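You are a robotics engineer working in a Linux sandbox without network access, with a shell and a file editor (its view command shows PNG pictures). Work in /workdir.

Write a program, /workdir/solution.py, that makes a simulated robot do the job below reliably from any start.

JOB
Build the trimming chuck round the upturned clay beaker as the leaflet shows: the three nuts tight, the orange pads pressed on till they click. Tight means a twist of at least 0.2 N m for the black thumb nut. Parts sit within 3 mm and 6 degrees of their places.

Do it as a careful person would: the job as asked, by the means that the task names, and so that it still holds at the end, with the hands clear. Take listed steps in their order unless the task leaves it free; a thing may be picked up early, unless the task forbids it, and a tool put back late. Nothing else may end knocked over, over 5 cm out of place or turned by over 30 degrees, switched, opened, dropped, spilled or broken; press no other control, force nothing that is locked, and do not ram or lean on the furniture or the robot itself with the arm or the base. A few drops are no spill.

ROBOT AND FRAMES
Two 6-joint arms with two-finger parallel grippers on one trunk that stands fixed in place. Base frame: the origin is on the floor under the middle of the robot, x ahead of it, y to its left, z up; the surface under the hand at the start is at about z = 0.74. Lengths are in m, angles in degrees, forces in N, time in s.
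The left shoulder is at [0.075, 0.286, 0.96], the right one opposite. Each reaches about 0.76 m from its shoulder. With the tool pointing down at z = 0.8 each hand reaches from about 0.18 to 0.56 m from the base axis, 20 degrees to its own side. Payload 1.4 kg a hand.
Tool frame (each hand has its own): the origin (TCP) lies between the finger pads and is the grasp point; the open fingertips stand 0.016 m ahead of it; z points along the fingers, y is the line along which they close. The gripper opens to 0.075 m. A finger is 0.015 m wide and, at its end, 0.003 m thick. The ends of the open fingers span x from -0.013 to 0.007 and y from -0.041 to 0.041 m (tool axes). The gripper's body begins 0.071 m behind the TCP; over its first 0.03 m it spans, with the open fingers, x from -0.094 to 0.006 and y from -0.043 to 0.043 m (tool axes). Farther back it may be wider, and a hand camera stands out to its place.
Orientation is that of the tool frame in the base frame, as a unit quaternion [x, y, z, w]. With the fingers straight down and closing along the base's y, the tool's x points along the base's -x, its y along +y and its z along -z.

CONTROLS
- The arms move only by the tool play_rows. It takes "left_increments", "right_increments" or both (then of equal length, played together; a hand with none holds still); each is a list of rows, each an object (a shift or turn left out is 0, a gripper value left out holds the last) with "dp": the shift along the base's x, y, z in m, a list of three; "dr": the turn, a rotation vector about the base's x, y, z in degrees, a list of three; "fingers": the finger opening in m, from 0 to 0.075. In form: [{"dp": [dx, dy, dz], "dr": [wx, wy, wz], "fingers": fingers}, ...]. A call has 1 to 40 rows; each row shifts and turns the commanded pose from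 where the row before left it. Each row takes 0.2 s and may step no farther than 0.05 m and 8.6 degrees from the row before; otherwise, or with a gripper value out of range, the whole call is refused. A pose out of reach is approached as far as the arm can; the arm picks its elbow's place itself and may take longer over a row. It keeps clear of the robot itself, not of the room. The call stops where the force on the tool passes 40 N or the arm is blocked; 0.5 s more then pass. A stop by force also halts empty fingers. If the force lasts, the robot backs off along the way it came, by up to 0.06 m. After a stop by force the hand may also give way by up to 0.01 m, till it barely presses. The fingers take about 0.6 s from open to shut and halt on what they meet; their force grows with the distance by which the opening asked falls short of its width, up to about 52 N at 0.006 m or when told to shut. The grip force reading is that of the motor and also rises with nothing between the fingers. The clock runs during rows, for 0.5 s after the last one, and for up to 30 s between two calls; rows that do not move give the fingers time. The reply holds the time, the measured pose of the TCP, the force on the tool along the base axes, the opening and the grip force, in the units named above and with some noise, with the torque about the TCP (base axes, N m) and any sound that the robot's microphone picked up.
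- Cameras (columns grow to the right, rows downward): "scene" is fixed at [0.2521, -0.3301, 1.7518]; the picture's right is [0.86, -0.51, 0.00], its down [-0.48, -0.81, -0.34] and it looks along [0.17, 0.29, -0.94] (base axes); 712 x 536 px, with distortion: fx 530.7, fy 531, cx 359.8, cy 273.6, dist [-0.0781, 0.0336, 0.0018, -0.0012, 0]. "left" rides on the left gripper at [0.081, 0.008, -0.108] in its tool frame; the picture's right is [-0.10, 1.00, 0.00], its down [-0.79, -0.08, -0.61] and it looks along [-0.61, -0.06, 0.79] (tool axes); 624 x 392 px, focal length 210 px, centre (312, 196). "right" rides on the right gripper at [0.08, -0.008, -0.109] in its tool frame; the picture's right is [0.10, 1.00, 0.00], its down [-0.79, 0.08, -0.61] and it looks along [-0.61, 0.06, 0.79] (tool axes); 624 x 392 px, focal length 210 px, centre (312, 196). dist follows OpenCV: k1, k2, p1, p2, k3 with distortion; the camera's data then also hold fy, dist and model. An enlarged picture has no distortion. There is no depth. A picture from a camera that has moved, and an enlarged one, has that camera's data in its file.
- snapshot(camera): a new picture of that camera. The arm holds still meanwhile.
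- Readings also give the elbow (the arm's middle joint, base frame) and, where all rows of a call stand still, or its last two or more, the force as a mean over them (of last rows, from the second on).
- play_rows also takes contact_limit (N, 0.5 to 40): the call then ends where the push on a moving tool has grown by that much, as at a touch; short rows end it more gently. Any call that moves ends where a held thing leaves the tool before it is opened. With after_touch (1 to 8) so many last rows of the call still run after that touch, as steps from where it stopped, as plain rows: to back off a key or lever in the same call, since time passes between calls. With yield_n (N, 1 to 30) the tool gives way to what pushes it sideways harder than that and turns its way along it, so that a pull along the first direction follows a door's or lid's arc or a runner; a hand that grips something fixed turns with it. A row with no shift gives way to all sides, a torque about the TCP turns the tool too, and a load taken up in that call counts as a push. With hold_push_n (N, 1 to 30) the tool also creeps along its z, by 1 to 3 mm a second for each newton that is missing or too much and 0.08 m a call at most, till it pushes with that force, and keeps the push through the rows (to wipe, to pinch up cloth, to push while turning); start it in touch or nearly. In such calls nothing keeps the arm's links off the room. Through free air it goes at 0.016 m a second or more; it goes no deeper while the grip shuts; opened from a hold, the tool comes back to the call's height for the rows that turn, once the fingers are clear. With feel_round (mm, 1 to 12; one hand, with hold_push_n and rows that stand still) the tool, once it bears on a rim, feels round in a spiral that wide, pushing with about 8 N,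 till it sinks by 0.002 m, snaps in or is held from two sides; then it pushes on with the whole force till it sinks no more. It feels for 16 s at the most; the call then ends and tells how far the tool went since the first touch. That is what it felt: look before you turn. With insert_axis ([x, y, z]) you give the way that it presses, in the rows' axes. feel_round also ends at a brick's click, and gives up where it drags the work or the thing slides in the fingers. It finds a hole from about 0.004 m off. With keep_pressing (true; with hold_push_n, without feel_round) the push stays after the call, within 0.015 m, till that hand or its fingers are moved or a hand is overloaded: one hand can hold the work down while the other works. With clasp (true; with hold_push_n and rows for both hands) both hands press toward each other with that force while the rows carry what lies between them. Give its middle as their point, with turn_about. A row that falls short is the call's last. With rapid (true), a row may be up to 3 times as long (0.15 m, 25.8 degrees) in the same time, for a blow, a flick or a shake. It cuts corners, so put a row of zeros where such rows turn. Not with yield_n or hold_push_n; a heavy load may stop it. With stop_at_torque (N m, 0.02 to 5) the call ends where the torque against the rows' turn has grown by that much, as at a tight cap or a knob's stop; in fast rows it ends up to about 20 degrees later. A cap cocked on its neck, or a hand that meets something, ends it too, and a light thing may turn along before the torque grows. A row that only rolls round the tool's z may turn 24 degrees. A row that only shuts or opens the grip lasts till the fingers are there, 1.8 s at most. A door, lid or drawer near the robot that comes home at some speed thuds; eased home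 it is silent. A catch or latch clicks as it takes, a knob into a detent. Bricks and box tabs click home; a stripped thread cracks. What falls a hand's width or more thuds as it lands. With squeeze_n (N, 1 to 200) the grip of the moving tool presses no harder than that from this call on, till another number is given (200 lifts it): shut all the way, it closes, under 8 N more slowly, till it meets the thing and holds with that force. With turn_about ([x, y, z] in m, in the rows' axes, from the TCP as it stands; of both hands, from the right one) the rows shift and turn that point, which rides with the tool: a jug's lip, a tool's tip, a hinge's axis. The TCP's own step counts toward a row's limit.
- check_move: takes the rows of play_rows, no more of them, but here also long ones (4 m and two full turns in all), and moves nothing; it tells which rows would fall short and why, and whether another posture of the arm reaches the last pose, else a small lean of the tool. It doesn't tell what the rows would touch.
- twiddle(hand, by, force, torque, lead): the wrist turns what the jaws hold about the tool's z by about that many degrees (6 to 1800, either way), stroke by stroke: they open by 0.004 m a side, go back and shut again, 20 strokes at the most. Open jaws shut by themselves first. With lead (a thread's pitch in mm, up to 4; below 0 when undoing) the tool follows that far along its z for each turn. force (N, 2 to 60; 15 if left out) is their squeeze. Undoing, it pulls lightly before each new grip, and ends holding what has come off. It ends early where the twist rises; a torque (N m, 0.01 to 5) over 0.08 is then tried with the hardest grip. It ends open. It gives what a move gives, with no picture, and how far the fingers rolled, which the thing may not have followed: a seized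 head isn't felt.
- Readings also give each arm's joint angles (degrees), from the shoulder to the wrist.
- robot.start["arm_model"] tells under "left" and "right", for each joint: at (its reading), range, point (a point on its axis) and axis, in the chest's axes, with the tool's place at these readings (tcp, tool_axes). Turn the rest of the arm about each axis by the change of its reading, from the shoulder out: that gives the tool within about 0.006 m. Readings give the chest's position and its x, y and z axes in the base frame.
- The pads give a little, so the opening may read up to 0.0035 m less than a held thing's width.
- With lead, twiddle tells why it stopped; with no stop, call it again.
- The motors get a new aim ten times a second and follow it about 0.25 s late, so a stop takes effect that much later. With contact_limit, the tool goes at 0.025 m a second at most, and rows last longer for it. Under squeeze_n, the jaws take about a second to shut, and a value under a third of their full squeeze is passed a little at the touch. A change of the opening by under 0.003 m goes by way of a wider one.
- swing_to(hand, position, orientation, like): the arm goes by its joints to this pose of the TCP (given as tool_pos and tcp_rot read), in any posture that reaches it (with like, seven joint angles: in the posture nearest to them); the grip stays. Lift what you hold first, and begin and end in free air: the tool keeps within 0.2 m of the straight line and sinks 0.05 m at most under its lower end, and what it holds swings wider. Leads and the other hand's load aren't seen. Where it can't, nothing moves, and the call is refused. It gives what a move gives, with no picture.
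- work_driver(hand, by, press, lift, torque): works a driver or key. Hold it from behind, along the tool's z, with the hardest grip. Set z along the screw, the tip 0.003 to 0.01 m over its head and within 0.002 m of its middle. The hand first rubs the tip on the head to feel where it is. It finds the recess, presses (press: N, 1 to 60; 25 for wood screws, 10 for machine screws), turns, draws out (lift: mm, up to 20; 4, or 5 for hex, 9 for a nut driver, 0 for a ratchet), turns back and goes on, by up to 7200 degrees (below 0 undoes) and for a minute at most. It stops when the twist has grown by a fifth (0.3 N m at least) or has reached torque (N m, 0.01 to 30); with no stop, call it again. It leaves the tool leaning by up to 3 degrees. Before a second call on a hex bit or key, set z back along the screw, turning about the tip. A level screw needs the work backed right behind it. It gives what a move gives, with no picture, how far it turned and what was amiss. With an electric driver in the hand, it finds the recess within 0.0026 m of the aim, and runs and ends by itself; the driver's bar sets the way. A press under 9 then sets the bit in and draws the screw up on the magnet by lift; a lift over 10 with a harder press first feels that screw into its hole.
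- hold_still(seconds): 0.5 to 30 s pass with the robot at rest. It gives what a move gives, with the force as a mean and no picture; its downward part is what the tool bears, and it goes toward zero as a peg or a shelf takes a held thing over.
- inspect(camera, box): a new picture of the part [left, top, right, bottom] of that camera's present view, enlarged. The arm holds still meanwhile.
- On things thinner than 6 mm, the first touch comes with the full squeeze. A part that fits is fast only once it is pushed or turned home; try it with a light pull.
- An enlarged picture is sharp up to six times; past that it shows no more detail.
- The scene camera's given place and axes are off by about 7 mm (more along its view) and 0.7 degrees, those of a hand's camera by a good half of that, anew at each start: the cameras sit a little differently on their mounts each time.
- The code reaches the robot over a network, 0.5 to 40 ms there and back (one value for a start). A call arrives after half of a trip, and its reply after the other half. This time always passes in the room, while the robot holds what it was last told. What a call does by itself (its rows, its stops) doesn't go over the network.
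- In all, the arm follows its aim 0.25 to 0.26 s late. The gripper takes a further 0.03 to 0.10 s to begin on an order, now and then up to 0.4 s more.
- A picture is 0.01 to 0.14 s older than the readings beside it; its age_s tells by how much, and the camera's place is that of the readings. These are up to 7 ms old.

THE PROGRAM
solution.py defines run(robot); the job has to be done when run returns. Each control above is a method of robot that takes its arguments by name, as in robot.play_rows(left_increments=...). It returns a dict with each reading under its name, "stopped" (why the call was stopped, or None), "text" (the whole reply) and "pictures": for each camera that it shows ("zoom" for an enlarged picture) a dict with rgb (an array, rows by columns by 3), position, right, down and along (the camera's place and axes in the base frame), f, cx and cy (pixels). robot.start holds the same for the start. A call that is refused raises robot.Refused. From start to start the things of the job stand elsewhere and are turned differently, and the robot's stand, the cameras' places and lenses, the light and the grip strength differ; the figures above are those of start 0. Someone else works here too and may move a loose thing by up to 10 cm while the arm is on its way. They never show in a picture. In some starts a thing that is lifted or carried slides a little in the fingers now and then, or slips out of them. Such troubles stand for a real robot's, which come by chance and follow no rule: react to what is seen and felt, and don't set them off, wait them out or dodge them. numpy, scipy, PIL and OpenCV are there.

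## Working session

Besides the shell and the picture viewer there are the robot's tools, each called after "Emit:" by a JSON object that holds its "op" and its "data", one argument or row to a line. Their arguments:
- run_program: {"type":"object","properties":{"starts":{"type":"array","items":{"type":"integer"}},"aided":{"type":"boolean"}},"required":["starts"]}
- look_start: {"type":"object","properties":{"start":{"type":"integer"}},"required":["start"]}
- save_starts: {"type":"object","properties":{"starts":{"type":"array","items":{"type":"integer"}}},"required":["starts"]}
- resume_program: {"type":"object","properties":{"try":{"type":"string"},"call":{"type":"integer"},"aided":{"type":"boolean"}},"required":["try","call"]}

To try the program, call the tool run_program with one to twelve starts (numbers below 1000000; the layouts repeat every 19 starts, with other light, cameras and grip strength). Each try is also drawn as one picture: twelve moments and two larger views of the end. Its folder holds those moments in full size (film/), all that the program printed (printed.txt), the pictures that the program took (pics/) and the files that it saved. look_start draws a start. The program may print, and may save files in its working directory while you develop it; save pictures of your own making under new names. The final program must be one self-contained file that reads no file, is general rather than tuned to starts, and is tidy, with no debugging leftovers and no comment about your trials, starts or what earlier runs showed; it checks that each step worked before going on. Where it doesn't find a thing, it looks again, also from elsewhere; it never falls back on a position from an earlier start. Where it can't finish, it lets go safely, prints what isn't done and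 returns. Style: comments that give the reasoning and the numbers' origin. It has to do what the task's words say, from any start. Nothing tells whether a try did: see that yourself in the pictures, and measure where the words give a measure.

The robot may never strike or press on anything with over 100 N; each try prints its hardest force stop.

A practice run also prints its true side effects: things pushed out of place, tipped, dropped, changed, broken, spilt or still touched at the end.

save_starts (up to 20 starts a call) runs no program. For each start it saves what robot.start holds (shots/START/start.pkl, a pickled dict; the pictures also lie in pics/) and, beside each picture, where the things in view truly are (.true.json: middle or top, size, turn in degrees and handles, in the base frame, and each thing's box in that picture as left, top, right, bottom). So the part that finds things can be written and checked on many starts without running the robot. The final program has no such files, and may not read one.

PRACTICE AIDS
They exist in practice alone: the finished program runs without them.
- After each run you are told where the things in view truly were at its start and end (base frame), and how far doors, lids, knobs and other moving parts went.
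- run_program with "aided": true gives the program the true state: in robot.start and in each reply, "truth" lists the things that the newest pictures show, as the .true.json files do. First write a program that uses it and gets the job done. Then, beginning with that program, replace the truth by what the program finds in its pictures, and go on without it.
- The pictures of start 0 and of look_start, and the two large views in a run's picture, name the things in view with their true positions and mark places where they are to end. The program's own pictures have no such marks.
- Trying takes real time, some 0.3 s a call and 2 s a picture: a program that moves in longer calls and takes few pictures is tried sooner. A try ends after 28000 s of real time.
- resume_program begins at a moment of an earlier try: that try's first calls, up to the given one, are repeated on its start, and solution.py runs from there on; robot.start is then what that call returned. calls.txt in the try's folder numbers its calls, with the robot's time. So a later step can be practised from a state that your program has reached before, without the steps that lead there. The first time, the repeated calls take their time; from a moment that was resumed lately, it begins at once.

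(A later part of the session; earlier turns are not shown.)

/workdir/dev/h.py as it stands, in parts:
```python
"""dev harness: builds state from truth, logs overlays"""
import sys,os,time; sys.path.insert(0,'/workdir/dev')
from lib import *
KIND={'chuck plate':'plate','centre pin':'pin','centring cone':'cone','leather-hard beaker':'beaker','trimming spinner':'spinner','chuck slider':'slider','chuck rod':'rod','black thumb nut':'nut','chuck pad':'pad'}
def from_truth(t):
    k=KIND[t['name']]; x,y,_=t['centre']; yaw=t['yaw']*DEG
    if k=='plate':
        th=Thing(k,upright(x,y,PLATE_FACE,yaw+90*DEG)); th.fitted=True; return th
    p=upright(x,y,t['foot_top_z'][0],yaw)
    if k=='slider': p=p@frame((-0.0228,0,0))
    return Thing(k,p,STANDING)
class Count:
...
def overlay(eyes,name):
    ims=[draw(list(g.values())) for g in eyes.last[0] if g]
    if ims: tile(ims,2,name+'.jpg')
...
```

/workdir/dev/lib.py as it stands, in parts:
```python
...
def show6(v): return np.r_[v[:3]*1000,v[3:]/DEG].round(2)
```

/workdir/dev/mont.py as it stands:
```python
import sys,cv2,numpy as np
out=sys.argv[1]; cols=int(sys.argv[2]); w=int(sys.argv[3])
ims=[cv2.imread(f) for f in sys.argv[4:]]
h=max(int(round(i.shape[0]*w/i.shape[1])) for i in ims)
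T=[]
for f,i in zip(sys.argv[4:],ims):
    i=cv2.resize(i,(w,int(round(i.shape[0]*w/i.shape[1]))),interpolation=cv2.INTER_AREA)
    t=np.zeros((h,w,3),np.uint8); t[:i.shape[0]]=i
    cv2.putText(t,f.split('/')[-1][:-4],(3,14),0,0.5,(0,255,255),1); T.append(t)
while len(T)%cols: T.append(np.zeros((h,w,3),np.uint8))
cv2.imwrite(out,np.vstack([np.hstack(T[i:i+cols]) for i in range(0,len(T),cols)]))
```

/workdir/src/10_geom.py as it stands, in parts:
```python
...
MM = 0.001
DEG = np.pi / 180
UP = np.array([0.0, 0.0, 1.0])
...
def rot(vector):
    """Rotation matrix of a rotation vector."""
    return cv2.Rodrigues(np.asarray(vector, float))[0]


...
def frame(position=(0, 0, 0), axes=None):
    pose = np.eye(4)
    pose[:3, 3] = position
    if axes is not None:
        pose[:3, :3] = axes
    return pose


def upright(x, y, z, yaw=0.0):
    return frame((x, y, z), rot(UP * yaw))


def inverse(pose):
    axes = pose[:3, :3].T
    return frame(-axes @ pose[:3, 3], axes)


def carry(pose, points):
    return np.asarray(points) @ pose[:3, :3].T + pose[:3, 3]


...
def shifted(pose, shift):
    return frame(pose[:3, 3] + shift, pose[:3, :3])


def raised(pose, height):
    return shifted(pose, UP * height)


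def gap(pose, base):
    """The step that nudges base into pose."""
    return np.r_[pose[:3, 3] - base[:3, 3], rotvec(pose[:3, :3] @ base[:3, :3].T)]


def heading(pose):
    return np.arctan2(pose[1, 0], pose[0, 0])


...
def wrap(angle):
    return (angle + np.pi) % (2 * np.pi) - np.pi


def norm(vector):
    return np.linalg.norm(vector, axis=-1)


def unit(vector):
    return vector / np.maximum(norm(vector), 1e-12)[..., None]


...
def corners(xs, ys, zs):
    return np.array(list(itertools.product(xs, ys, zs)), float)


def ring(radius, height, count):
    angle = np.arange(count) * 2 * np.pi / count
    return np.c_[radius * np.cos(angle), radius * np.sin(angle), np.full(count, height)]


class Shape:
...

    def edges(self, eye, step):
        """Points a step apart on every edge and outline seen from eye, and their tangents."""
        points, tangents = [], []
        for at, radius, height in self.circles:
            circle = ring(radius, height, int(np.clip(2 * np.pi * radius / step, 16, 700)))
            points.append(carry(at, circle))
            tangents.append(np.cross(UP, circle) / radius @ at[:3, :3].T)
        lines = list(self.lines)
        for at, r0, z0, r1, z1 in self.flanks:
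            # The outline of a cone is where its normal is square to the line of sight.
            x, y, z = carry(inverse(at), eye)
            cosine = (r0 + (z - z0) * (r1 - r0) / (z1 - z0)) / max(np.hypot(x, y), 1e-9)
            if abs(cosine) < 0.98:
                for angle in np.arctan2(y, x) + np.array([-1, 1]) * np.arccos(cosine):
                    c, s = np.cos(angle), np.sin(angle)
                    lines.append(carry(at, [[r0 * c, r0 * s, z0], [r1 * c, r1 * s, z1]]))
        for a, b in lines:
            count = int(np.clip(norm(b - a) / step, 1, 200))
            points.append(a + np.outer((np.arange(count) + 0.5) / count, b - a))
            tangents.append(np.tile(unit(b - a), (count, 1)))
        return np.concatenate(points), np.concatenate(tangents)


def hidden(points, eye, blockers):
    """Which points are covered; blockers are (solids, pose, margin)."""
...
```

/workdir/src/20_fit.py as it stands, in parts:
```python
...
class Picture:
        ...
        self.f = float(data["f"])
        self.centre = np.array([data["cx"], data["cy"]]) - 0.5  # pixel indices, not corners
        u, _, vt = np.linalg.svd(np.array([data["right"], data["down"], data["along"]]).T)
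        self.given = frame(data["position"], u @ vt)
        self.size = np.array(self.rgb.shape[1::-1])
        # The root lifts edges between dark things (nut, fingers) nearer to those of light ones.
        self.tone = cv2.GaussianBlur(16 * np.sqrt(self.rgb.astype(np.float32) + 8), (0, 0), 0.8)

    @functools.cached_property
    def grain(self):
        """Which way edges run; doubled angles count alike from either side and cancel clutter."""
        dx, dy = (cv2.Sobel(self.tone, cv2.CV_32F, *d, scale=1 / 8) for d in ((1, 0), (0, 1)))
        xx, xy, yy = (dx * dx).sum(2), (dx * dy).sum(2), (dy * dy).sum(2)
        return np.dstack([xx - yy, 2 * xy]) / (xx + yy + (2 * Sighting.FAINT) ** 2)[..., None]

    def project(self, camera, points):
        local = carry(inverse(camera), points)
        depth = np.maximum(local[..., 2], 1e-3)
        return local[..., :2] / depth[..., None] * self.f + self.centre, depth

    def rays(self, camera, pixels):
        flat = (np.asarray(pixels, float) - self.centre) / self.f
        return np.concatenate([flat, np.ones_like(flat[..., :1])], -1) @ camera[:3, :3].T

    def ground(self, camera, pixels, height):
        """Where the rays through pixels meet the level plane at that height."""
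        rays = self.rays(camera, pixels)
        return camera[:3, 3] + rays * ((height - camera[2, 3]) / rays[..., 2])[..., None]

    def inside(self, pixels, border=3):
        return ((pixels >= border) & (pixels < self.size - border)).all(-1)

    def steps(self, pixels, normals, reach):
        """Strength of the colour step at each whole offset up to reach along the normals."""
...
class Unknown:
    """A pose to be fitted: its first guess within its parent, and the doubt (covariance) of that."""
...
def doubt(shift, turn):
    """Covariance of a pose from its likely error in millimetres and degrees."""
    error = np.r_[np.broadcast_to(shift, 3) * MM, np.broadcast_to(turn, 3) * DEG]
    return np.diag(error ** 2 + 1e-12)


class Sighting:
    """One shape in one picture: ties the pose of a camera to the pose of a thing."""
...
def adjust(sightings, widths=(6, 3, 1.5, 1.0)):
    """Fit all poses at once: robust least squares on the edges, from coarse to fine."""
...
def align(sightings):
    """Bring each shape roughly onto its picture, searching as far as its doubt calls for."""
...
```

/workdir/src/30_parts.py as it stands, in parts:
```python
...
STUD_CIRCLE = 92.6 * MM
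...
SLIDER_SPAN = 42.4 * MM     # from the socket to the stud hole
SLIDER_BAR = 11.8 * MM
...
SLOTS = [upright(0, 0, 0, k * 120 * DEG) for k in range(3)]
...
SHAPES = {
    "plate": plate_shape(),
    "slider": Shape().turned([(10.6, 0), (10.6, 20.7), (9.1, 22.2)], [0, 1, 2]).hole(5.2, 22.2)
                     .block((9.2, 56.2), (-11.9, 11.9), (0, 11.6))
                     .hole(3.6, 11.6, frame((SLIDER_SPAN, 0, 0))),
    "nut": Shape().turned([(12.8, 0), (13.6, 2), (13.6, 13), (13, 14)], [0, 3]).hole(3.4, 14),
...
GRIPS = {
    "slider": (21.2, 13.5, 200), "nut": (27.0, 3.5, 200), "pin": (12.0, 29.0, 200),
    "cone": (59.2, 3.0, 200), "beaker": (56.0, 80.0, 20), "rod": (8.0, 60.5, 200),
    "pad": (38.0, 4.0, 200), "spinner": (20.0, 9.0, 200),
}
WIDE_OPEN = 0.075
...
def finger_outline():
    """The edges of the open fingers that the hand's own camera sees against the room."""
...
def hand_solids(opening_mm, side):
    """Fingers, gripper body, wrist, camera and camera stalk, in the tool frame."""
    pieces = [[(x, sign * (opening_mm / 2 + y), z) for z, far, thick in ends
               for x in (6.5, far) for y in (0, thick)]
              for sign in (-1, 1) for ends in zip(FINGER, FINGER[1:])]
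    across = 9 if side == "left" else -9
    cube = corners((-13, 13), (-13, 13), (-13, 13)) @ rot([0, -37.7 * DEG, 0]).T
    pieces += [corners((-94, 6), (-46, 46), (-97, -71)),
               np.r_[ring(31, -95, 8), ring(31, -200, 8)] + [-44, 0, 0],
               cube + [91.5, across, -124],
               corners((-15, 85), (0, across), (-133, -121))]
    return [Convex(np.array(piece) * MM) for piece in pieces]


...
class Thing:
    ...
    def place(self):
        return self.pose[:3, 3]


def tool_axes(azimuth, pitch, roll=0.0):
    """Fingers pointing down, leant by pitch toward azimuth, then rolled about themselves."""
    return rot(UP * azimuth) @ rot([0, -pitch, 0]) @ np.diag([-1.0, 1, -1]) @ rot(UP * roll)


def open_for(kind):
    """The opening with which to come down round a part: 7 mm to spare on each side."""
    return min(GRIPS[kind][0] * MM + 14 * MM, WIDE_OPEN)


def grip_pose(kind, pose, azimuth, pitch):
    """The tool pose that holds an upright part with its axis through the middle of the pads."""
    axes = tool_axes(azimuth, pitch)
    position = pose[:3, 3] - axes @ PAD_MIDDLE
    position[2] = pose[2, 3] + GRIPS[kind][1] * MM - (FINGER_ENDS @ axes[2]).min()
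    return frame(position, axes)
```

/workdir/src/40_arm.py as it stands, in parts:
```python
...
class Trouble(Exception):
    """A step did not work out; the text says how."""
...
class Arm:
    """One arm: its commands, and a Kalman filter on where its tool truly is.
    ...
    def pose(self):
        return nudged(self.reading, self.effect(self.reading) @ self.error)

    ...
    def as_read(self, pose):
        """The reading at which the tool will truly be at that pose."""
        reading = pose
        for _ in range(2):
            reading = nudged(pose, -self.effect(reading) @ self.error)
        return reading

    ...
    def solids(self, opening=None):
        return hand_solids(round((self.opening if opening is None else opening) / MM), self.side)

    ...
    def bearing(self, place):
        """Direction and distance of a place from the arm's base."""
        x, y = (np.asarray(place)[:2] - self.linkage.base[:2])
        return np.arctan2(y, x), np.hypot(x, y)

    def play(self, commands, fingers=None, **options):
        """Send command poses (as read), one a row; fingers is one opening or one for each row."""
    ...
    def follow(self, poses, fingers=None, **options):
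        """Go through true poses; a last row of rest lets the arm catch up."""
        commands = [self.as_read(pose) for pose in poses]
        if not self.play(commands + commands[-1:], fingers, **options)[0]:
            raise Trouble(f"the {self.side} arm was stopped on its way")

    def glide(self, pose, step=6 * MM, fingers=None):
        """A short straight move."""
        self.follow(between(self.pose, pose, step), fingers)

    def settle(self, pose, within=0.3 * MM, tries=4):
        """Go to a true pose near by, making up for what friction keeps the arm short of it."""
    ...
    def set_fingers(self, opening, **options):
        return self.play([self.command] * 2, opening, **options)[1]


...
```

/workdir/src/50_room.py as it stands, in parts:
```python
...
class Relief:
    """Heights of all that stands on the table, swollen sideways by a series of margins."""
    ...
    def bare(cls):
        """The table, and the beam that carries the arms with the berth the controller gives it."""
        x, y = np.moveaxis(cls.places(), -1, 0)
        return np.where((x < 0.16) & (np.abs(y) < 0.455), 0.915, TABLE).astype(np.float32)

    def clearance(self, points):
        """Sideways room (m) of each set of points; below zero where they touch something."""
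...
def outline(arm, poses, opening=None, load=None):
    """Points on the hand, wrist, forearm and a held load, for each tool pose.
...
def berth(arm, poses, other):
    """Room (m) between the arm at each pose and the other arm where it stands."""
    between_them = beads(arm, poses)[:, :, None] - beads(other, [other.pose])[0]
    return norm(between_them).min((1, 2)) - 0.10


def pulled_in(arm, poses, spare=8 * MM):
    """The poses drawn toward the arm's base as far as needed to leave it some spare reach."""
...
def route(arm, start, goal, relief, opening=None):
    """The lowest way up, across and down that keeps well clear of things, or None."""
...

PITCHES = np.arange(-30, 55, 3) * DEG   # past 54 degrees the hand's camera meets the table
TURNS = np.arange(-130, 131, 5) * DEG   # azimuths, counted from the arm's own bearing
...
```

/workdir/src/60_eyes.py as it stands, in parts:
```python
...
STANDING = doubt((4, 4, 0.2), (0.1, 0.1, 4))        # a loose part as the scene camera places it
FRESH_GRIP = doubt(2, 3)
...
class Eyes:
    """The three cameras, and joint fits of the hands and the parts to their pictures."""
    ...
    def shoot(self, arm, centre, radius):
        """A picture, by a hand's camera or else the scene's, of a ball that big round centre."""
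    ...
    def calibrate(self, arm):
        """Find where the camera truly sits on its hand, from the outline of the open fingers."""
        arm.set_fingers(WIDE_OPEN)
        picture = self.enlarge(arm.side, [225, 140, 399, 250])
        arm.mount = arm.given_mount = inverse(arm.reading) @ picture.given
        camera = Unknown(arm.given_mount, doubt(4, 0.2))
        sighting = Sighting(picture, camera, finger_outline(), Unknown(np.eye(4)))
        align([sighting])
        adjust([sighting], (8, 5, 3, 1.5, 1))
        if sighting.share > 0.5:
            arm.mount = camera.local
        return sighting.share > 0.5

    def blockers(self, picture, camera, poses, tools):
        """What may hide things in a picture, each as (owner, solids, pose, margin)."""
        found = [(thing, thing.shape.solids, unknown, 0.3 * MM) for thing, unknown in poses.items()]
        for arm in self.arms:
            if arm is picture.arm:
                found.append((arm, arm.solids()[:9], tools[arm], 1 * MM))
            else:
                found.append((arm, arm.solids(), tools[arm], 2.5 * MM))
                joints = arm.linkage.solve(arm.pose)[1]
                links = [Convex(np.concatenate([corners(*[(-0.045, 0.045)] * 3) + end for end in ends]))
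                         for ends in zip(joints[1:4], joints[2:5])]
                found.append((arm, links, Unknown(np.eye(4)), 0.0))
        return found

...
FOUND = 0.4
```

View /workdir/tmp/b.png

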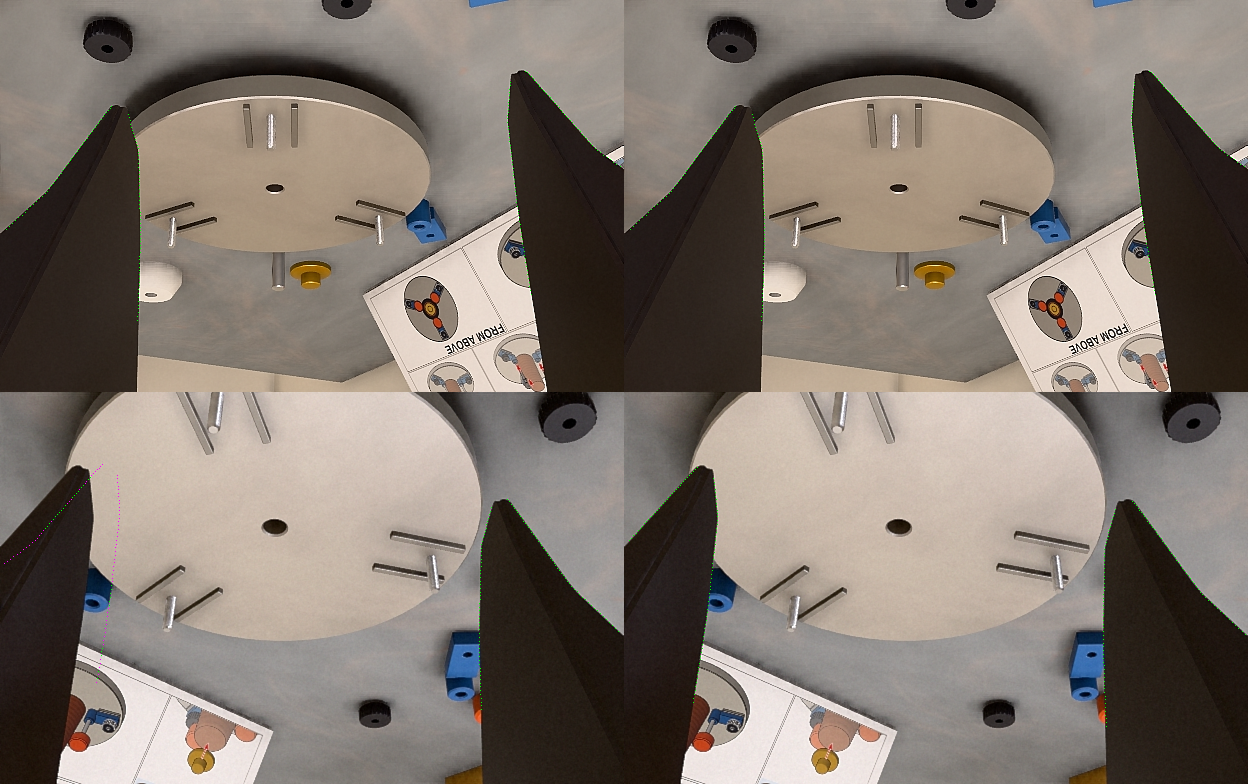

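```bash
cd /workdir; python - <<'E'
p='src/60_eyes.py'; s=open(p).read()
a=s.index('        camera = Unknown(arm.given_mount, doubt(4, 0.2))'); b=s.index('    def blockers(')
s=s[:a]+'''        fits = []
        for depth in np.arange(-9, 10, 3) * MM:     # a wrong scale would match one finger only
            camera = Unknown(arm.given_mount, doubt(4, 0.2))
            camera.local = shifted(camera.guess, camera.guess[:3, 2] * depth)
            fits.append(Sighting(picture, camera, finger_outline(), Unknown(np.eye(4))))
            align(fits[-1:])
            adjust(fits[-1:], (8, 5, 3, 1.5, 1))
        best = max(fits, key=lambda fit: fit.share)
        arm.mount = best.camera.local
        return best.share > 0.8

'''+s[b:]
open(p,'w').write(s)
p='src/50_room.py'; s=open(p).read()
a=s.index('PITCHES = np.arange')
s=s[:a]+'''PITCHES = np.arange(-30, 67, 3) * DEG
TURN_STEP = 5 * DEG
AZIMUTHS = np.arange(72) * TURN_STEP


@functools.lru_cache(None)
def grip_table(kind):
    """Tool poses on a part at the origin, for each pitch and azimuth."""
    return np.array([[grip_pose(kind, np.eye(4), azimuth, pitch) for azimuth in AZIMUTHS]
                     for pitch in PITCHES])


def awkwardness(arm, poses, relief, opening, rise=25 * MM, slack=0.0):
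    """How awkward each tool pose is, to be reached from that far above (inf: impossible).

    A lean, a turned wrist, a stretched arm and a narrow gap each cost precision.
    """
    turn = wrap(np.arctan2(-poses[..., 0, 1], poses[..., 1, 1]) - arm.bearing(poses[..., :3, 3])[0])
    pitch = np.arctan2(poses[..., 2, 0], poses[..., 2, 2] * -1) * -1
    costs = np.abs(pitch - 12 * DEG) / (30 * DEG) + (turn / (70 * DEG)) ** 2
    possible = arm.linkage.room(poses) > -25 * MM
    near = poses[possible]
    if len(near):
        above = near.copy()
        above[:, 2, 3] += rise
        room = np.minimum(arm.room(near), arm.room(above))
        extra = np.where(room < 2 * MM + slack, np.inf, 3 * np.exp(-np.abs(room) / (10 * MM)))
        reached = np.isfinite(extra)
        if reached.any():
            clear = relief.clearance(outline(arm, near[reached], opening))
            extra[reached] += np.where(clear < 3 * MM + slack, np.inf, 5 * np.exp(-clear / (5 * MM)))
        costs[possible] += extra
    costs[~possible] = np.inf
    return costs


def grip_costs(arm, kind, place, relief, slack=0.0):
    """The awkwardness of holding a part that stands at place, for each pitch and azimuth."""
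    return awkwardness(arm, frame(place) @ grip_table(kind), relief, open_for(kind), slack=slack)
'''
s=s.replace("pitch = np.arctan2(poses[..., 2, 0], poses[..., 2, 2] * -1) * -1","pitch = np.arctan2(-poses[..., 2, 0], -poses[..., 2, 2])")
open(p,'w').write(s)
p='src/40_arm.py'; s=open(p).read()
s=s.replace('''        x, y = (np.asarray(place)[:2] - self.linkage.base[:2])
        return np.arctan2(y, x), np.hypot(x, y)''','''        way = np.asarray(place)[..., :2] - self.linkage.base[:2]
        return np.arctan2(way[..., 1], way[..., 0]), norm(way)''')
open(p,'w').write(s)
E
cat > src/70_moves.py <<'E'


# ---------------------------------------------------------------- handling

class Hands:
    """Both arms and the cameras at work on the things of one table."""

    def __init__(self, robot):
        self.robot = robot
        self.arms = [Arm(robot, "left"), Arm(robot, "right")]
        self.things = []
        self.eyes = Eyes(robot, self.arms, self.things)
        self.ground = Relief.bare()

    def other(self, arm):
        return self.arms[1 - self.arms.index(arm)]

    def relief(self, *without):
        held = [arm.held for arm in self.arms]
        return Relief(self.ground, [t for t in self.things if t not in held and t not in without])

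    def look(self, wanted, *views, also=()):
        """Take the views, each (arm or None, centre, radius); whether all wanted were found."""
        self.shares = self.eyes.study([self.eyes.shoot(*view) for view in views], wanted, also)
        return all(share is not None and share >= FOUND for share in self.shares.values())

    # ------------------------------------------------------------ getting about

    def resting(self, arm, swing=45 * DEG, radius=0.3):
        """A pose high on the arm's own side."""
        bearing = swing if arm.side == "left" else -swing
        place = arm.linkage.base + [radius * np.cos(bearing), radius * np.sin(bearing), 1.0]
        return frame(place, tool_axes(bearing, 10 * DEG))

    def travel(self, arm, goal, opening=None, without=()):
        """Go to a pose by a clear way, sending the other arm aside if it stands in it."""
        relief = self.relief(*without)
        width = arm.opening if opening is None else max(opening, arm.opening)
        way = route(arm, arm.pose, goal, relief, width)
        if way is None:
            middle = self.resting(arm, 0.0)
            legs = [route(arm, *ends, relief, width) for ends in ((arm.pose, middle), (middle, goal))]
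            if None in legs:
                raise Trouble(f"the {arm.side} arm finds no clear way")
            way = legs[0] + legs[1]
        other = self.other(arm)
        if berth(arm, way, other).min() < min(0.03, berth(arm, [arm.pose], other)[0] - MM):
            self.travel(other, self.resting(other))
        arm.follow(way, opening)

    def take_post(self, worker, centre, shown):
        """Bring the idle hand's camera to where it sees the work across the worker's own view.

        shown lists (thing, pose) for what it should see; returns the idle arm, or None.
        """
        arm = self.other(worker)
        own_view = unit((centre - self.eyes.camera(worker)[:3, 3]) * [1, 1, 0])
        poses = [arm.pose]
        for way, rise, distance, aside in itertools.product(
                np.arange(0, 360, 12) * DEG, np.array([22, 35, 50]) * DEG, (0.23, 0.3, 0.4),
                np.array([-30, 0, 30]) * DEG):
            eye = centre + distance * rot(UP * way) @ [-np.cos(rise), 0, np.sin(rise)]
            # 22 degrees off the tool's axis the view passes well beyond the fingertips.
            axes = tool_axes(way + aside, 68 * DEG - rise)
            poses.append(frame(eye - axes @ arm.mount[:3, 3], axes))
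        poses = np.array(poses)
        poses = poses[arm.linkage.room(poses) > 20 * MM]
        poses = poses[berth(arm, poses, worker) > 0.05] if len(poses) else poses
        if not len(poses):
            return None
        poses = poses[self.relief().clearance(outline(arm, poses, WIDE_OPEN) - 0.02 * UP) > 0.02]
        cameras = poses @ arm.mount
        sight = centre - cameras[:, :3, 3]
        costs = (1.5 * (unit(sight * [1, 1, 0]) @ own_view) ** 2 + norm(sight) / 0.3
                 + 0.4 * (norm(poses[:, :3, 3] - arm.pose[:3, 3]) > MM)
                 + 0.3 * norm(poses[:, :3, 3] - arm.pose[:3, 3])
                 + 2 * (1 - (unit(sight) * cameras[:, :3, 2]).sum(1)))
        blockers = [(worker.solids(), worker.pose, 3 * MM)]
        blockers += [(t.shape.solids, t.pose, -0.3 * MM) for t in self.things
                     if t is not worker.held and norm(t.place - centre) < 0.25]
        points = centre + corners((-0.012, 0, 0.012), (-0.012, 0, 0.012), (0, 0.006))
        points = points[~hidden(points, points.mean(0) + 1e-6, []) ]
        for i in np.argsort(costs)[:60]:
            own = [(arm.solids(WIDE_OPEN)[:9], poses[i], 3 * MM)]
            costs[i] += 4 * hidden(points, cameras[i, :3, 3], blockers + own).mean() - 100
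        if not len(costs):
            return None
        best = poses[costs.argmin()]
        if norm(gap(best, arm.pose)) > MM:
            self.travel(arm, best, WIDE_OPEN)
        return arm

    # ------------------------------------------------------------ picking up and setting down

    def pick(self, arm, thing, azimuth, pitch):
        kind = thing.kind
        width, tips, squeeze = GRIPS[kind]
        clear = thing.shape.height - tips * MM

        def grip(height=0.0):
            return raised(grip_pose(kind, thing.pose, azimuth, pitch), height)

        self.travel(arm, pulled_in(arm, [grip(clear + 22 * MM)])[0], open_for(kind))
        if not self.look([thing], (arm, thing.middle, thing.shape.reach + 25 * MM)):
            raise Trouble(f"the {kind} is not where it was seen")
        arm.glide(grip(clear + 4 * MM))
        if not self.look([thing], (arm, thing.middle, thing.shape.reach + 5 * MM)):
            raise Trouble(f"the {kind} is not where it was seen")
        arm.glide(grip())
        self.look([thing], (arm, thing.middle, thing.shape.reach + 5 * MM))
        arm.settle(grip(), within=1.0 * MM, tries=2)
        arm.set_fingers(0.0, squeeze_n=squeeze)
        if abs(arm.opening - width * MM) > 4.5 * MM:
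            raise Trouble(f"the fingers missed the {kind}")
        arm.held, arm.grip, arm.grip_spread = thing, inverse(arm.pose) @ thing.pose, FRESH_GRIP
        arm.grip[1, 3] -= carry(arm.grip, [0, 0, (tips + 4) * MM])[1]     # the jaws centre it
        arm.glide(raised(arm.pose, 25 * MM))
        self.look([thing], (arm, carry(arm.pose @ arm.grip, thing.shape.middle), thing.shape.reach + 8 * MM))

    def holding(self, arm, pose, azimuth=None):
        """The tool pose that puts the held part at pose; a round one may face any way."""
        tool = pose @ inverse(arm.grip)
        if azimuth is not None:
            turn = azimuth - np.arctan2(-tool[0, 1], tool[1, 1])
            tool = pose @ upright(0, 0, 0, turn) @ inverse(arm.grip)
        return tool

    def let_go(self, arm, spread=STANDING):
        thing = arm.held
        thing.pose, thing.spread = arm.pose @ arm.grip, spread
        arm.held = None
        arm.set_fingers(open_for(thing.kind), squeeze_n=200)
E
python - <<'E'
p='/workdir/src/10_geom.py'; s=open(p).read()
s=s.replace('''    def edges(self, eye, step):''','''    @functools.cached_property
    def bounds(self):
        points = np.concatenate([solid.points for solid in self.solids])
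        return points.min(0), points.max(0)

    @property
    def height(self):
        return self.bounds[1][2]

    @property
    def middle(self):
        return sum(self.bounds) / 2

    @property
    def reach(self):
        return (self.bounds[1] - self.bounds[0]).max() * 0.6

    def edges(self, eye, step):''')
open(p,'w').write(s)
p='/workdir/src/30_parts.py'; s=open(p).read()
s=s.replace('''        return self.pose[:3, 3]
''','''        return self.pose[:3, 3]

    @property
    def middle(self):
        return carry(self.pose, self.shape.middle)
''')
s=s.replace('''np.r_[ring(31, -95, 8), ring(31, -200, 8)] + [-44, 0, 0],''','''np.r_[ring(31, -95, 8), ring(36, -135, 8), ring(36, -205, 8)] + [-44, 0, 0],''')
s=s.replace('"beaker": (56.0, 80.0, 20)','"beaker": (56.0, 80.0, 14)')
open(p,'w').write(s)
E
cat >> dev/h.py <<'E'
def devhands(robot,start,cls=None):
    robot=Count(robot); H=(cls or Hands)(robot)
    H.things+=[from_truth(t) for t in json.load(open(f'/workdir/shots/{start}/pics/000_scene.true.json'))['things'] if t['name'] in KIND]
    instrument(H); return H
def instrument(H):
    robot=H.robot
    study=H.eyes.study
    def st(P,wanted,*a,**k):
        old=[a_.pose for a_ in H.arms]; ot=[t.pose for t in wanted]; sh=study(P,wanted,*a,**k)
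        print(f'[{robot.n}] look',{k.kind:v and round(v,2) for k,v in sh.items()},*[f'{a_.side[0]}d{show6(gap(a_.pose,o))}' for a_,o in zip(H.arms,old) if any(p.arm is a_ for p in P)],*[f'{t.kind}d{show6(gap(t.pose,o))}' for t,o in zip(wanted,ot) if t.kind!='plate'])
        overlay(H.eyes,'L%04d'%robot.n); return sh
    H.eyes.study=st
def save(H,name):
    r=H.robot; st=H.eyes.__dict__.pop('study',None); last=H.eyes.__dict__.pop('last',None)
    class P(pickle.Pickler):
        def persistent_id(s,o): return 'robot' if o is r else None
    P(open(f'/workdir/tmp/{name}.pkl','wb')).dump((H,r.n)); H.eyes.study=st; H.eyes.last=last; print('SAVED',name,'at call',r.n)
def load(robot,name):
    robot=Count(robot)
    class U(pickle.Unpickler):
        def persistent_load(s,i): return robot
    H,robot.n=U(open(f'/workdir/tmp/{name}.pkl','rb')).load(); instrument(H)
    for t in H.things: t.shape=SHAPES[t.kind]
    return H
def rep(arm,tag,text=''):
    print(f'[{arm.robot.n}]',tag,'lag',show6(gap(arm.reading,arm.command)),'F',arm.force,'T',arm.torque,'w',arm.opening,extra(text))
E
cat > solution.py <<'E'
import sys; sys.path.insert(0,'/workdir/dev')
from h import *
def run(robot):
    H=devhands(robot,0); L,R=H.arms; plate=H.things[0]
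    H.travel(L,frame((0.35,0.2,0.97),tool_axes(-55*DEG,25*DEG))); print(H.eyes.calibrate(L),show6(gap(L.mount,L.given_mount)))
    H.travel(R,frame((0.36,-0.25,0.97),tool_axes(40*DEG,15*DEG))); print(H.eyes.calibrate(R),show6(gap(R.mount,R.given_mount)))
    H.look([plate],(L,plate.place,0.13),(R,plate.place,0.13),(None,plate.place,0.13))
    def plan(thing,goal):
        rel=H.relief(thing); best=None
        for arm in H.arms:
            t=time.time(); a=grip_costs(arm,thing.kind,thing.place,rel); b=grip_costs(arm,thing.kind,goal[:3,3],rel)
            if thing.kind=='slider':
                sh=int(round(wrap(heading(goal)-heading(thing.pose))/TURN_STEP)); tot=a+np.roll(b,-sh,1); i,j=np.unravel_index(tot.argmin(),tot.shape); c=(tot.min(),arm,PITCHES[i],AZIMUTHS[j],None)
            else:
                tot=a.min(1)+b.min(1); i=tot.argmin(); c=(tot.min(),arm,PITCHES[i],AZIMUTHS[a[i].argmin()],AZIMUTHS[b[i].argmin()])
            print(thing.kind,thing.place,arm.side,c[0],c[2]/DEG,c[3]/DEG,round(time.time()-t,2))
            if best is None or c[0]<best[0]: best=c
        return best
    opts=[(plan(t,g),t,g) for t in H.things if t.kind=='slider' for g in [plate.pose@s@frame((STUD_CIRCLE-SLIDER_SPAN,0,0)) for s in SLOTS]]
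    (c,arm,pitch,az,az2),thing,goal=min(opts,key=lambda o:o[0][0])
    H.pick(arm,thing,az,pitch); rep(arm,'picked')
    H.travel(arm,H.holding(arm,raised(goal,0.040)))
    key=carry(goal,[SLIDER_SPAN,0,0.024])
    obs=H.take_post(arm,key,None)
    H.look([thing,plate],(arm,key,0.07),(obs,key,0.07))
    arm.glide(H.holding(arm,raised(goal,0.026)))
    for i in range(3):
        H.look([thing,plate],(arm,carry(goal,[.02,0,0.02]),0.04),(obs,key,0.04))
        print('err',show6(gap(thing.pose,raised(goal,0.026))))
        arm.settle(H.holding(arm,raised(goal,0.026)),tries=1)
    save(H,'a')
    for h in (23,20,17,13,9,6,3,1,-1,-3,-5):
        ok,t=arm.play([arm.as_read(H.holding(arm,raised(goal,h*MM)))]*2); rep(arm,h,t)
    H.look([thing,plate],(arm,carry(goal,[.02,0,0.01]),0.04),(obs,carry(goal,[.02,0,0.01]),0.04))
    print('err',show6(gap(thing.pose,goal)))
    arm.glide(H.holding(arm,goal)); H.let_go(arm,doubt(2,3)); arm.glide(raised(arm.pose,0.03))
    H.look([thing,plate],(arm,carry(goal,[.02,0,0.01]),0.04),(obs,carry(goal,[.02,0,0.01]),0.04))
    print('err',show6(gap(thing.pose,goal))); thing.fitted=True
    goal=goal@frame((SLIDER_SPAN,0,SLIDER_BAR))
    (c,arm,pitch,az,az2),nut=min([(plan(t,goal),t) for t in H.things if t.kind=='nut'],key=lambda o:o[0][0])
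    H.pick(arm,nut,az,pitch); rep(arm,'picked')
    H.travel(arm,H.holding(arm,raised(goal,0.03),az2)); key=goal[:3,3]+0.012*UP
    obs=H.take_post(arm,key,None)
    H.look([nut,plate],(arm,key,0.07),(obs,key,0.07))
    arm.glide(H.holding(arm,raised(goal,0.014),az2))
    for i in range(3):
        H.look([nut,plate],(arm,key,0.025),(obs,key,0.025))
        print('err',show6(gap(nut.pose,raised(goal,0.014))))
        arm.settle(H.holding(arm,raised(goal,0.014),az2),tries=1)
    H.exp=(arm,obs,nut,goal,az2); save(H,'b')
    for h in (12,10,8,6,4,2):
        ok,t=arm.play([arm.as_read(H.holding(arm,raised(goal,h*MM),az2))]*2); rep(arm,h,t)
    H.look([nut,plate],(arm,key,0.025),(obs,key,0.025))
    print('err',show6(gap(nut.pose,goal)))
E
```

```text
(no output)
```

Emit:
{"op": "run_program", "data": {
  "starts": [0]
}}

```text
start 0: the program ran to its end; ended at 93 s after 87 calls; force stops 0; side effects: tc nut0 is still touched; picture: runs/010_start0/film.png
truly, at the start (base frame, m): chuck plate middle [0.513, -0.115, 0.77], turned -90.0 degrees; centre pin middle [0.598, -0.263, 0.763], turned 0.0 degrees; centring cone middle [0.519, -0.387, 0.752], turned 78.0 degrees; leather-hard beaker middle [0.29, -0.29, 0.792], turned 79.0 degrees; trimming spinner middle [0.656, -0.302, 0.749], turned 128.0 degrees; chuck slider middle [0.682, -0.15, 0.751], turned -37.0 degrees; chuck rod middle [0.421, -0.349, 0.781], turned -86.0 degrees; chuck slider middle [0.544, 0.112, 0.751], turned -133.0 degrees; chuck rod middle [0.424, -0.393, 0.781], turned -86.0 degrees; chuck slider middle [0.379, 0.211, 0.751], turned 5.0 degrees; chuck rod middle [0.427, -0.437, 0.781], turned -86.0 degrees; black thumb nut middle [0.467, 0.051, 0.747], turned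 68.0 degrees; chuck pad middle [0.562, 0.186, 0.749], turned -111.0 degrees; black thumb nut middle [0.645, 0.127, 0.747], turned -64.0 degrees; chuck pad middle [0.276, -0.056, 0.749], turned -100.0 degrees; black thumb nut middle [0.367, -0.05, 0.747], turned 24.0 degrees
truly, at the end (base frame, m): chuck plate middle [0.513, -0.115, 0.77], turned -90.0 degrees; centre pin middle [0.598, -0.263, 0.763], turned 0.0 degrees; centring cone middle [0.519, -0.387, 0.752], turned 78.0 degrees; leather-hard beaker middle [0.29, -0.29, 0.792], turned 79.0 degrees; trimming spinner middle [0.656, -0.302, 0.749], turned 128.0 degrees; chuck slider middle [0.682, -0.15, 0.751], turned -37.0 degrees; chuck rod middle [0.421, -0.349, 0.781], turned -86.0 degrees; chuck slider middle [0.544, 0.112, 0.751], turned -133.0 degrees; chuck rod middle [0.424, -0.393, 0.781], turned -86.0 degrees; chuck slider middle [0.586, -0.115, 0.787], turned 0.0 degrees; chuck rod middle [0.427, -0.437, 0.781], turned -86.0 degrees; black thumb nut middle [0.605, -0.115, 0.801], turned 54.0 degrees; chuck pad middle [0.562, 0.186, 0.749], turned -111.0 degrees; black thumb nut middle [0.645, 0.127, 0.747], turned -64.0 degrees; chuck pad middle [0.276, -0.056, 0.749], turned -100.0 degrees; black thumb nut middle [0.367, -0.05, 0.747], turned 24.0 degrees
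 0.74] left 3.810961756174015 51.0 330.0 0.23
nut [0.47 0.05 0.74] right 1.6675802032967595 29.999999999999996 35.0 0.07
nut [0.65 0.13 0.74] left 3.8111817253037845 51.0 345.0 0.03
nut [0.65 0.13 0.74] right inf -29.999999999999996 0.0 0.03
nut [ 0.37 -0.05  0.74] left 3.810965600476983 51.0 310.0 0.1
nut [ 0.37 -0.05  0.74] right 1.766788608248594 29.999999999999996 20.0 0.11
[56] look {'nut': 0.78} rd[-0.16 -0.18 -0.18  0.11 -0.18 -0.  ] nutd[ 0.8   1.68  0.   -0.01  0.01 -0.01]
[58] look {'nut': 0.8} rd[ 0.11 -0.04 -0.34 -0.05 -0.02 -0.  ] nutd[-0.41  0.39  0.03  0.01  0.    0.01]
[60] look {'nut': 0.78} rd[ 0.11 -0.12 -0.47 -0.01  0.04  0.  ] nutd[-0.3   0.52  0.05  0.   -0.01  0.01]
[65] look {'nut': 0.7} rd[0. 0. 0. 0. 0. 0.] nutd[-0.67  0.57 23.13  0.01  0.02 -0.08]
[65] picked lag [-0.75  0.24 -2.05 -0.14  0.12 -0.08] F [ 0.7  0.6 -1.4] T [0.02 0.01 0.01] w 0.0257 []
[69] look {'nut': 0.59, 'plate': 0.96} ld[-1.26  1.25 -0.    0.1   0.1   0.32] rd[ 0.32 -0.5   1.59  0.1  -0.06  0.02] nutd[ 140.59 -168.65   58.68    0.08   -0.02  -14.97]
[72] look {'nut': 0.65, 'plate': 0.83} ld[ 0.56 -0.51 -0.12 -0.06 -0.13 -0.06] rd[-0.9   0.64  0.61 -0.13 -0.1  -0.09] nutd[ -1.54  -0.22 -16.43  -0.14   0.06  -0.14]
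err [-0.13  0.3   1.66 -0.02  0.07 52.81]
[75] look {'nut': 0.68, 'plate': 0.82} ld[ 0.08 -0.13 -0.1   0.   -0.03 -0.03] rd[-0.06 -0.32 -0.23 -0.03  0.03 -0.1 ] nutd[-0.4  -0.1  -2.48 -0.09 -0.01 -0.05]
err [-0.53  0.19 -0.83 -0.11  0.1  52.76]
[78] look {'nut': 0.67, 'plate': 0.77} ld[ 0.05 -0.14 -0.08  0.   -0.01 -0.01] rd[ 0.26  0.37 -0.26  0.16 -0.08  0.04] nutd[ 1.77  0.15  0.56  0.18 -0.21  0.35]
err [ 1.25  0.35 -0.27 -0.05 -0.18 53.11]
SAVED b at call 79
[80] 12 lag [ 0.87  0.37  0.23 -0.02 -0.02  0.14] F [0.6 0.2 0. ] T [-0.01 -0.02 -0.02] w 0.0257 []
[81] 10 lag [-0.11 -0.56 -0.11 -0.03  0.24  0.03] F [0.3 0.  0.1] T [-0.01  0.    0.02] w 0.0257 []
[82] 8 lag [-0.31  0.02  0.17 -0.07  0.23  0.14] F [-2.3 -0.6 -0.1] T [0.   0.01 0.  ] w 0.0257 []
[83] 6 lag [ 0.09 -0.2   0.46 -0.19  0.33  0.11] F [-5.  -2.3  1.2] T [ 0.03 -0.16 -0.04] w 0.0257 []
[84] 4 lag [-0.19  0.18  2.23 -0.2   0.33  0.12] F [3.3 0.5 4.6] T [-0.03  0.01  0.  ] w 0.0257 []
[85] 2 lag [-0.39  0.56  3.52 -0.18  0.23  0.11] F [-2.7 -1.1  5.4] T [-0.02  0.09 -0.02] w 0.0257 []
[87] look {'nut': 0.7, 'plate': 0.81} ld[-0.07 -0.03 -0.07  0.01 -0.02 -0.  ] rd[ 0.38 -0.09  0.8  -0.02 -0.1   0.  ] nutd[-1.24 -0.18 -7.27 -0.2   0.19  0.05]
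err [ 0.    0.17  6.46 -0.15  0.09 53.16]
```

```bash
cd /workdir; grep -v '^slider \[\|^nut \[' runs/010_start0/printed.txt | head -40 | cut -c1-220; ls runs/010_start0/*.jpg | tr '\n' ' '; cd runs/010_start0; python ../../dev/mont.py ../../tmp/b.png 1 1248 L0051.jpg L0078.jpg L0087.jpg
```

```text
True [-4.63 -0.75 -5.39  0.07  0.2  -0.  ]
True [-5.44  3.84  2.28 -0.37 -0.04  0.19]
[9] look {'plate': 0.92} ld[-1.57  1.38  3.21  0.21  1.03  0.65] rd[-1.65  1.21  3.18  0.4   0.49  0.7 ]
[12] look {'slider': 0.92} rd[ 0.68 -2.23 -8.52 -0.47  0.02  0.02] sliderd[-1.18  3.29  0.01 -0.01  0.01 -0.7 ]
[14] look {'slider': 0.88} rd[ 0.93 -0.15 -0.1   0.08 -0.06 -0.02] sliderd[-1.22  0.69  0.01 -0.01  0.01  0.22]
[16] look {'slider': 0.85} rd[-0.01  0.02 -0.    0.17 -0.   -0.01] sliderd[-0.14  0.14 -0.   -0.03 -0.   -0.01]
[21] look {'slider': 0.9} rd[0. 0. 0. 0. 0. 0.] sliderd[-0.13 -1.22 23.67  1.42  0.03 -1.18]
[21] picked lag [-0.01 -1.39 -1.98 -0.16  0.03 -0.11] F [ 0.7  1.2 -0.4] T [ 0.02  0.02 -0.01] w 0.0194 []
[25] look {'slider': 0.93, 'plate': 0.94} ld[-3.28  0.66 -2.96  0.24  0.22  0.39] rd[ 0.55 -2.46  2.33  0.06 -0.04 -0.01] sliderd[ 210.38 -329.67   57.4    -1.97    0.18   -3.56]
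[28] look {'slider': 0.8, 'plate': 0.86} ld[-0.24  0.15  0.02  0.01 -0.04  0.01] rd[ 0.13 -0.66  0.1  -0.08  0.02 -0.11] sliderd[ -0.97   1.17 -16.36   0.22  -0.14  -0.1 ]
err [-0.16 -1.59  0.74 -0.37  0.05 -0.32]
[31] look {'slider': 0.8, 'plate': 0.88} ld[-0.15  0.06  0.02 -0.01 -0.02  0.01] rd[-0.35  0.94 -0.6  -0.05  0.08  0.05] sliderd[-1.24  2.55 -1.9   0.76  0.26  0.4 ]
err [-1.4   0.96 -1.17  0.39  0.31  0.07]
[34] look {'slider': 0.8, 'plate': 0.87} ld[-0.01  0.03  0.    0.   -0.01  0.  ] rd[ 0.14 -0.12  0.44  0.07 -0.05 -0.03] sliderd[ 1.86 -0.32  1.77 -0.25 -0.38 -0.08]
err [ 0.46  0.64  0.6   0.14 -0.07 -0.  ]
SAVED a at call 35
[36] 23 lag [-0.86  0.09  0.99  0.11  0.03  0.13] F [0.9 0.4 0.9] T [-0.01  0.05 -0.04] w 0.0194 []
[37] 20 lag [-0.56  0.19  0.86  0.11  0.03  0.13] F [-3.8 -0.7  0.4] T [-0.02  0.   -0.01] w 0.0194 []
[38] 17 lag [-0.87 -0.32  0.64  0.1   0.14  0.04] F [0.2 0.3 0.7] T [-0.02  0.06  0.01] w 0.0194 []
[39] 13 lag [-0.48 -0.04  0.91  0.13  0.03  0.03] F [ 4.4  0.6 -0.5] T [-0.04  0.05  0.03] w 0.0194 []
[40] 9 lag [-0.78  0.54  0.08  0.1   0.13  0.04] F [0.5 0.4 1.1] T [0. 0. 0.] w 0.0194 []
[41] 6 lag [-1.19 -0.17 -0.24  0.1   0.13  0.05] F [-2.6 -0.3 -0.1] T [-0.01  0.05  0.05] w 0.0194 []
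[42] 3 lag [-1.4  -0.28 -0.36  0.1   0.13  0.05] F [ 1.1 -0.3  0. ] T [0.   0.06 0.01] w 0.0194 []
[43] 1 lag [-0.8  -0.18 -0.08  0.06  0.23  0.06] F [-2.5 -0.5  0.6] T [0.01 0.04 0.  ] w 0.0194 []
[44] -1 lag [-0.1   0.31  1.2   0.13  0.02  0.04] F [-2.  -1.2  2.1] T [ 0.03 -0.03  0.  ] w 0.0194 []
[45] -3 lag [-0.21  0.3   2.69  0.13  0.02  0.04] F [ 0.1 -0.9  4.6] T [ 0.04 -0.18  0.01] w 0.0194 []
[46] -5 lag [ 0.19 -0.51  4.28  0.13  0.02  0.04] F [-0.6 -0.5  8.8] T [ 0.04 -0.17 -0.01] w 0.0194 []
[48] look {'slider': 0.8, 'plate': 0.78} ld[ 0.02 -0.1   0.1   0.02 -0.   -0.01] rd[ 0.2   0.76  0.72  0.23 -0.42  0.13] sliderd[  0.29  -0.36 -26.68  -0.31  -0.35  -0.12]
err [ 0.75  0.28 -0.08 -0.17 -0.42 -0.12]
[53] look {'slider': 0.8, 'plate': 0.8} ld[ 0.19  0.1  -0.07  0.    0.   -0.01] rd[-0.05 -0.83 -1.61 -0.11  0.26  0.08] sliderd[-0.66  0.7  -0.89 -0.76  0.37  0.11]
err [ 0.29  0.11  0.41 -0.7   0.15 -0.07]
[56] look {'nut': 0.78} rd[-0.16 -0.18 -0.18  0.11 -0.18 -0.  ] nutd[ 0.8   1.68  0.   -0.01  0.01 -0.01]
[58] look {'nut': 0.8} rd[ 0.11 -0.04 -0.34 -0.05 -0.02 -0.  ] nutd[-0.41  0.39  0.03  0.01  0.    0.01]
[60] look {'nut': 0.78} rd[ 0.11 -0.12 -0.47 -0.01  0.04  0.  ] nutd[-0.3   0.52  0.05  0.   -0.01  0.01]
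[65] look {'nut': 0.7} rd[0. 0. 0. 0. 0. 0.] nutd[-0.67  0.57 23.13  0.01  0.02 -0.08]
[65] picked lag [-0.75  0.24 -2.05 -0.14  0.12 -0.08] F [ 0.7  0.6 -1.4] T [0.02 0.01 0.01] w 0.0257 []
[69] look {'nut': 0.59, 'plate': 0.96} ld[-1.26  1.25 -0.    0.1   0.1   0.32] rd[ 0.32 -0.5   1.59  0.1  -0.06  0.02] nutd[ 140.59 -168.65   58.68    0.08   -0.02  -14.97]
[72] look {'nut': 0.65, 'plate': 0.83} ld[ 0.56 -0.51 -0.12 -0.06 -0.13 -0.06] rd[-0.9   0.64  0.61 -0.13 -0.1  -0.09] nutd[ -1.54  -0.22 -16.43  -0.14   0.06  -0.14]
err [-0.13  0.3   1.66 -0.02  0.07 52.81]
[75] look {'nut': 0.68, 'plate': 0.82} ld[ 0.08 -0.13 -0.1   0.   -0.03 -0.03] rd[-0.06 -0.32 -0.23 -0.03  0.03 -0.1 ] nutd[-0.4  -0.1  -2.48 -0.09 -0.01 -0.05]
runs/010_start0/L0009.jpg runs/010_start0/L0012.jpg runs/010_start0/L0014.jpg runs/010_start0/L0016.jpg runs/010_start0/L0021.jpg runs/010_start0/L0025.jpg runs/010_start0/L0028.jpg runs/010_start0/L0031.jpg runs/010_start0/L0034.jpg runs/010_start0/L0048.jpg runs/010_start0/L0053.jpg runs/010_start0/L0056.jpg runs/010_start0/L0058.jpg runs/010_start0/L0060.jpg runs/010_start0/L0065.jpg runs/010_start0/L0069.jpg runs/010_start0/L0072.jpg runs/010_start0/L0075.jpg runs/010_start0/L0078.jpg runs/010_start0/L0087.jpg [ WARN:0@0.008] global loadsave.cpp:275 findDecoder imread_('L0051.jpg'): can't open/read file: check file path/integrity
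Traceback (most recent call last):
  File "/workdir/runs/010_start0/../../dev/mont.py", line 4, in <module>
    h=max(int(round(i.shape[0]*w/i.shape[1])) for i in ims)
  File "/workdir/runs/010_start0/../../dev/mont.py", line 4, in <genexpr>
    h=max(int(round(i.shape[0]*w/i.shape[1])) for i in ims)
                    ^^^^^^^
AttributeError: 'NoneType' object has no attribute 'shape'
```

```bash
cd /workdir/runs/010_start0; python ../../dev/mont.py ../../tmp/b.png 1 1248 L0053.jpg L0078.jpg L0087.jpg
```

```text
(no output)
```

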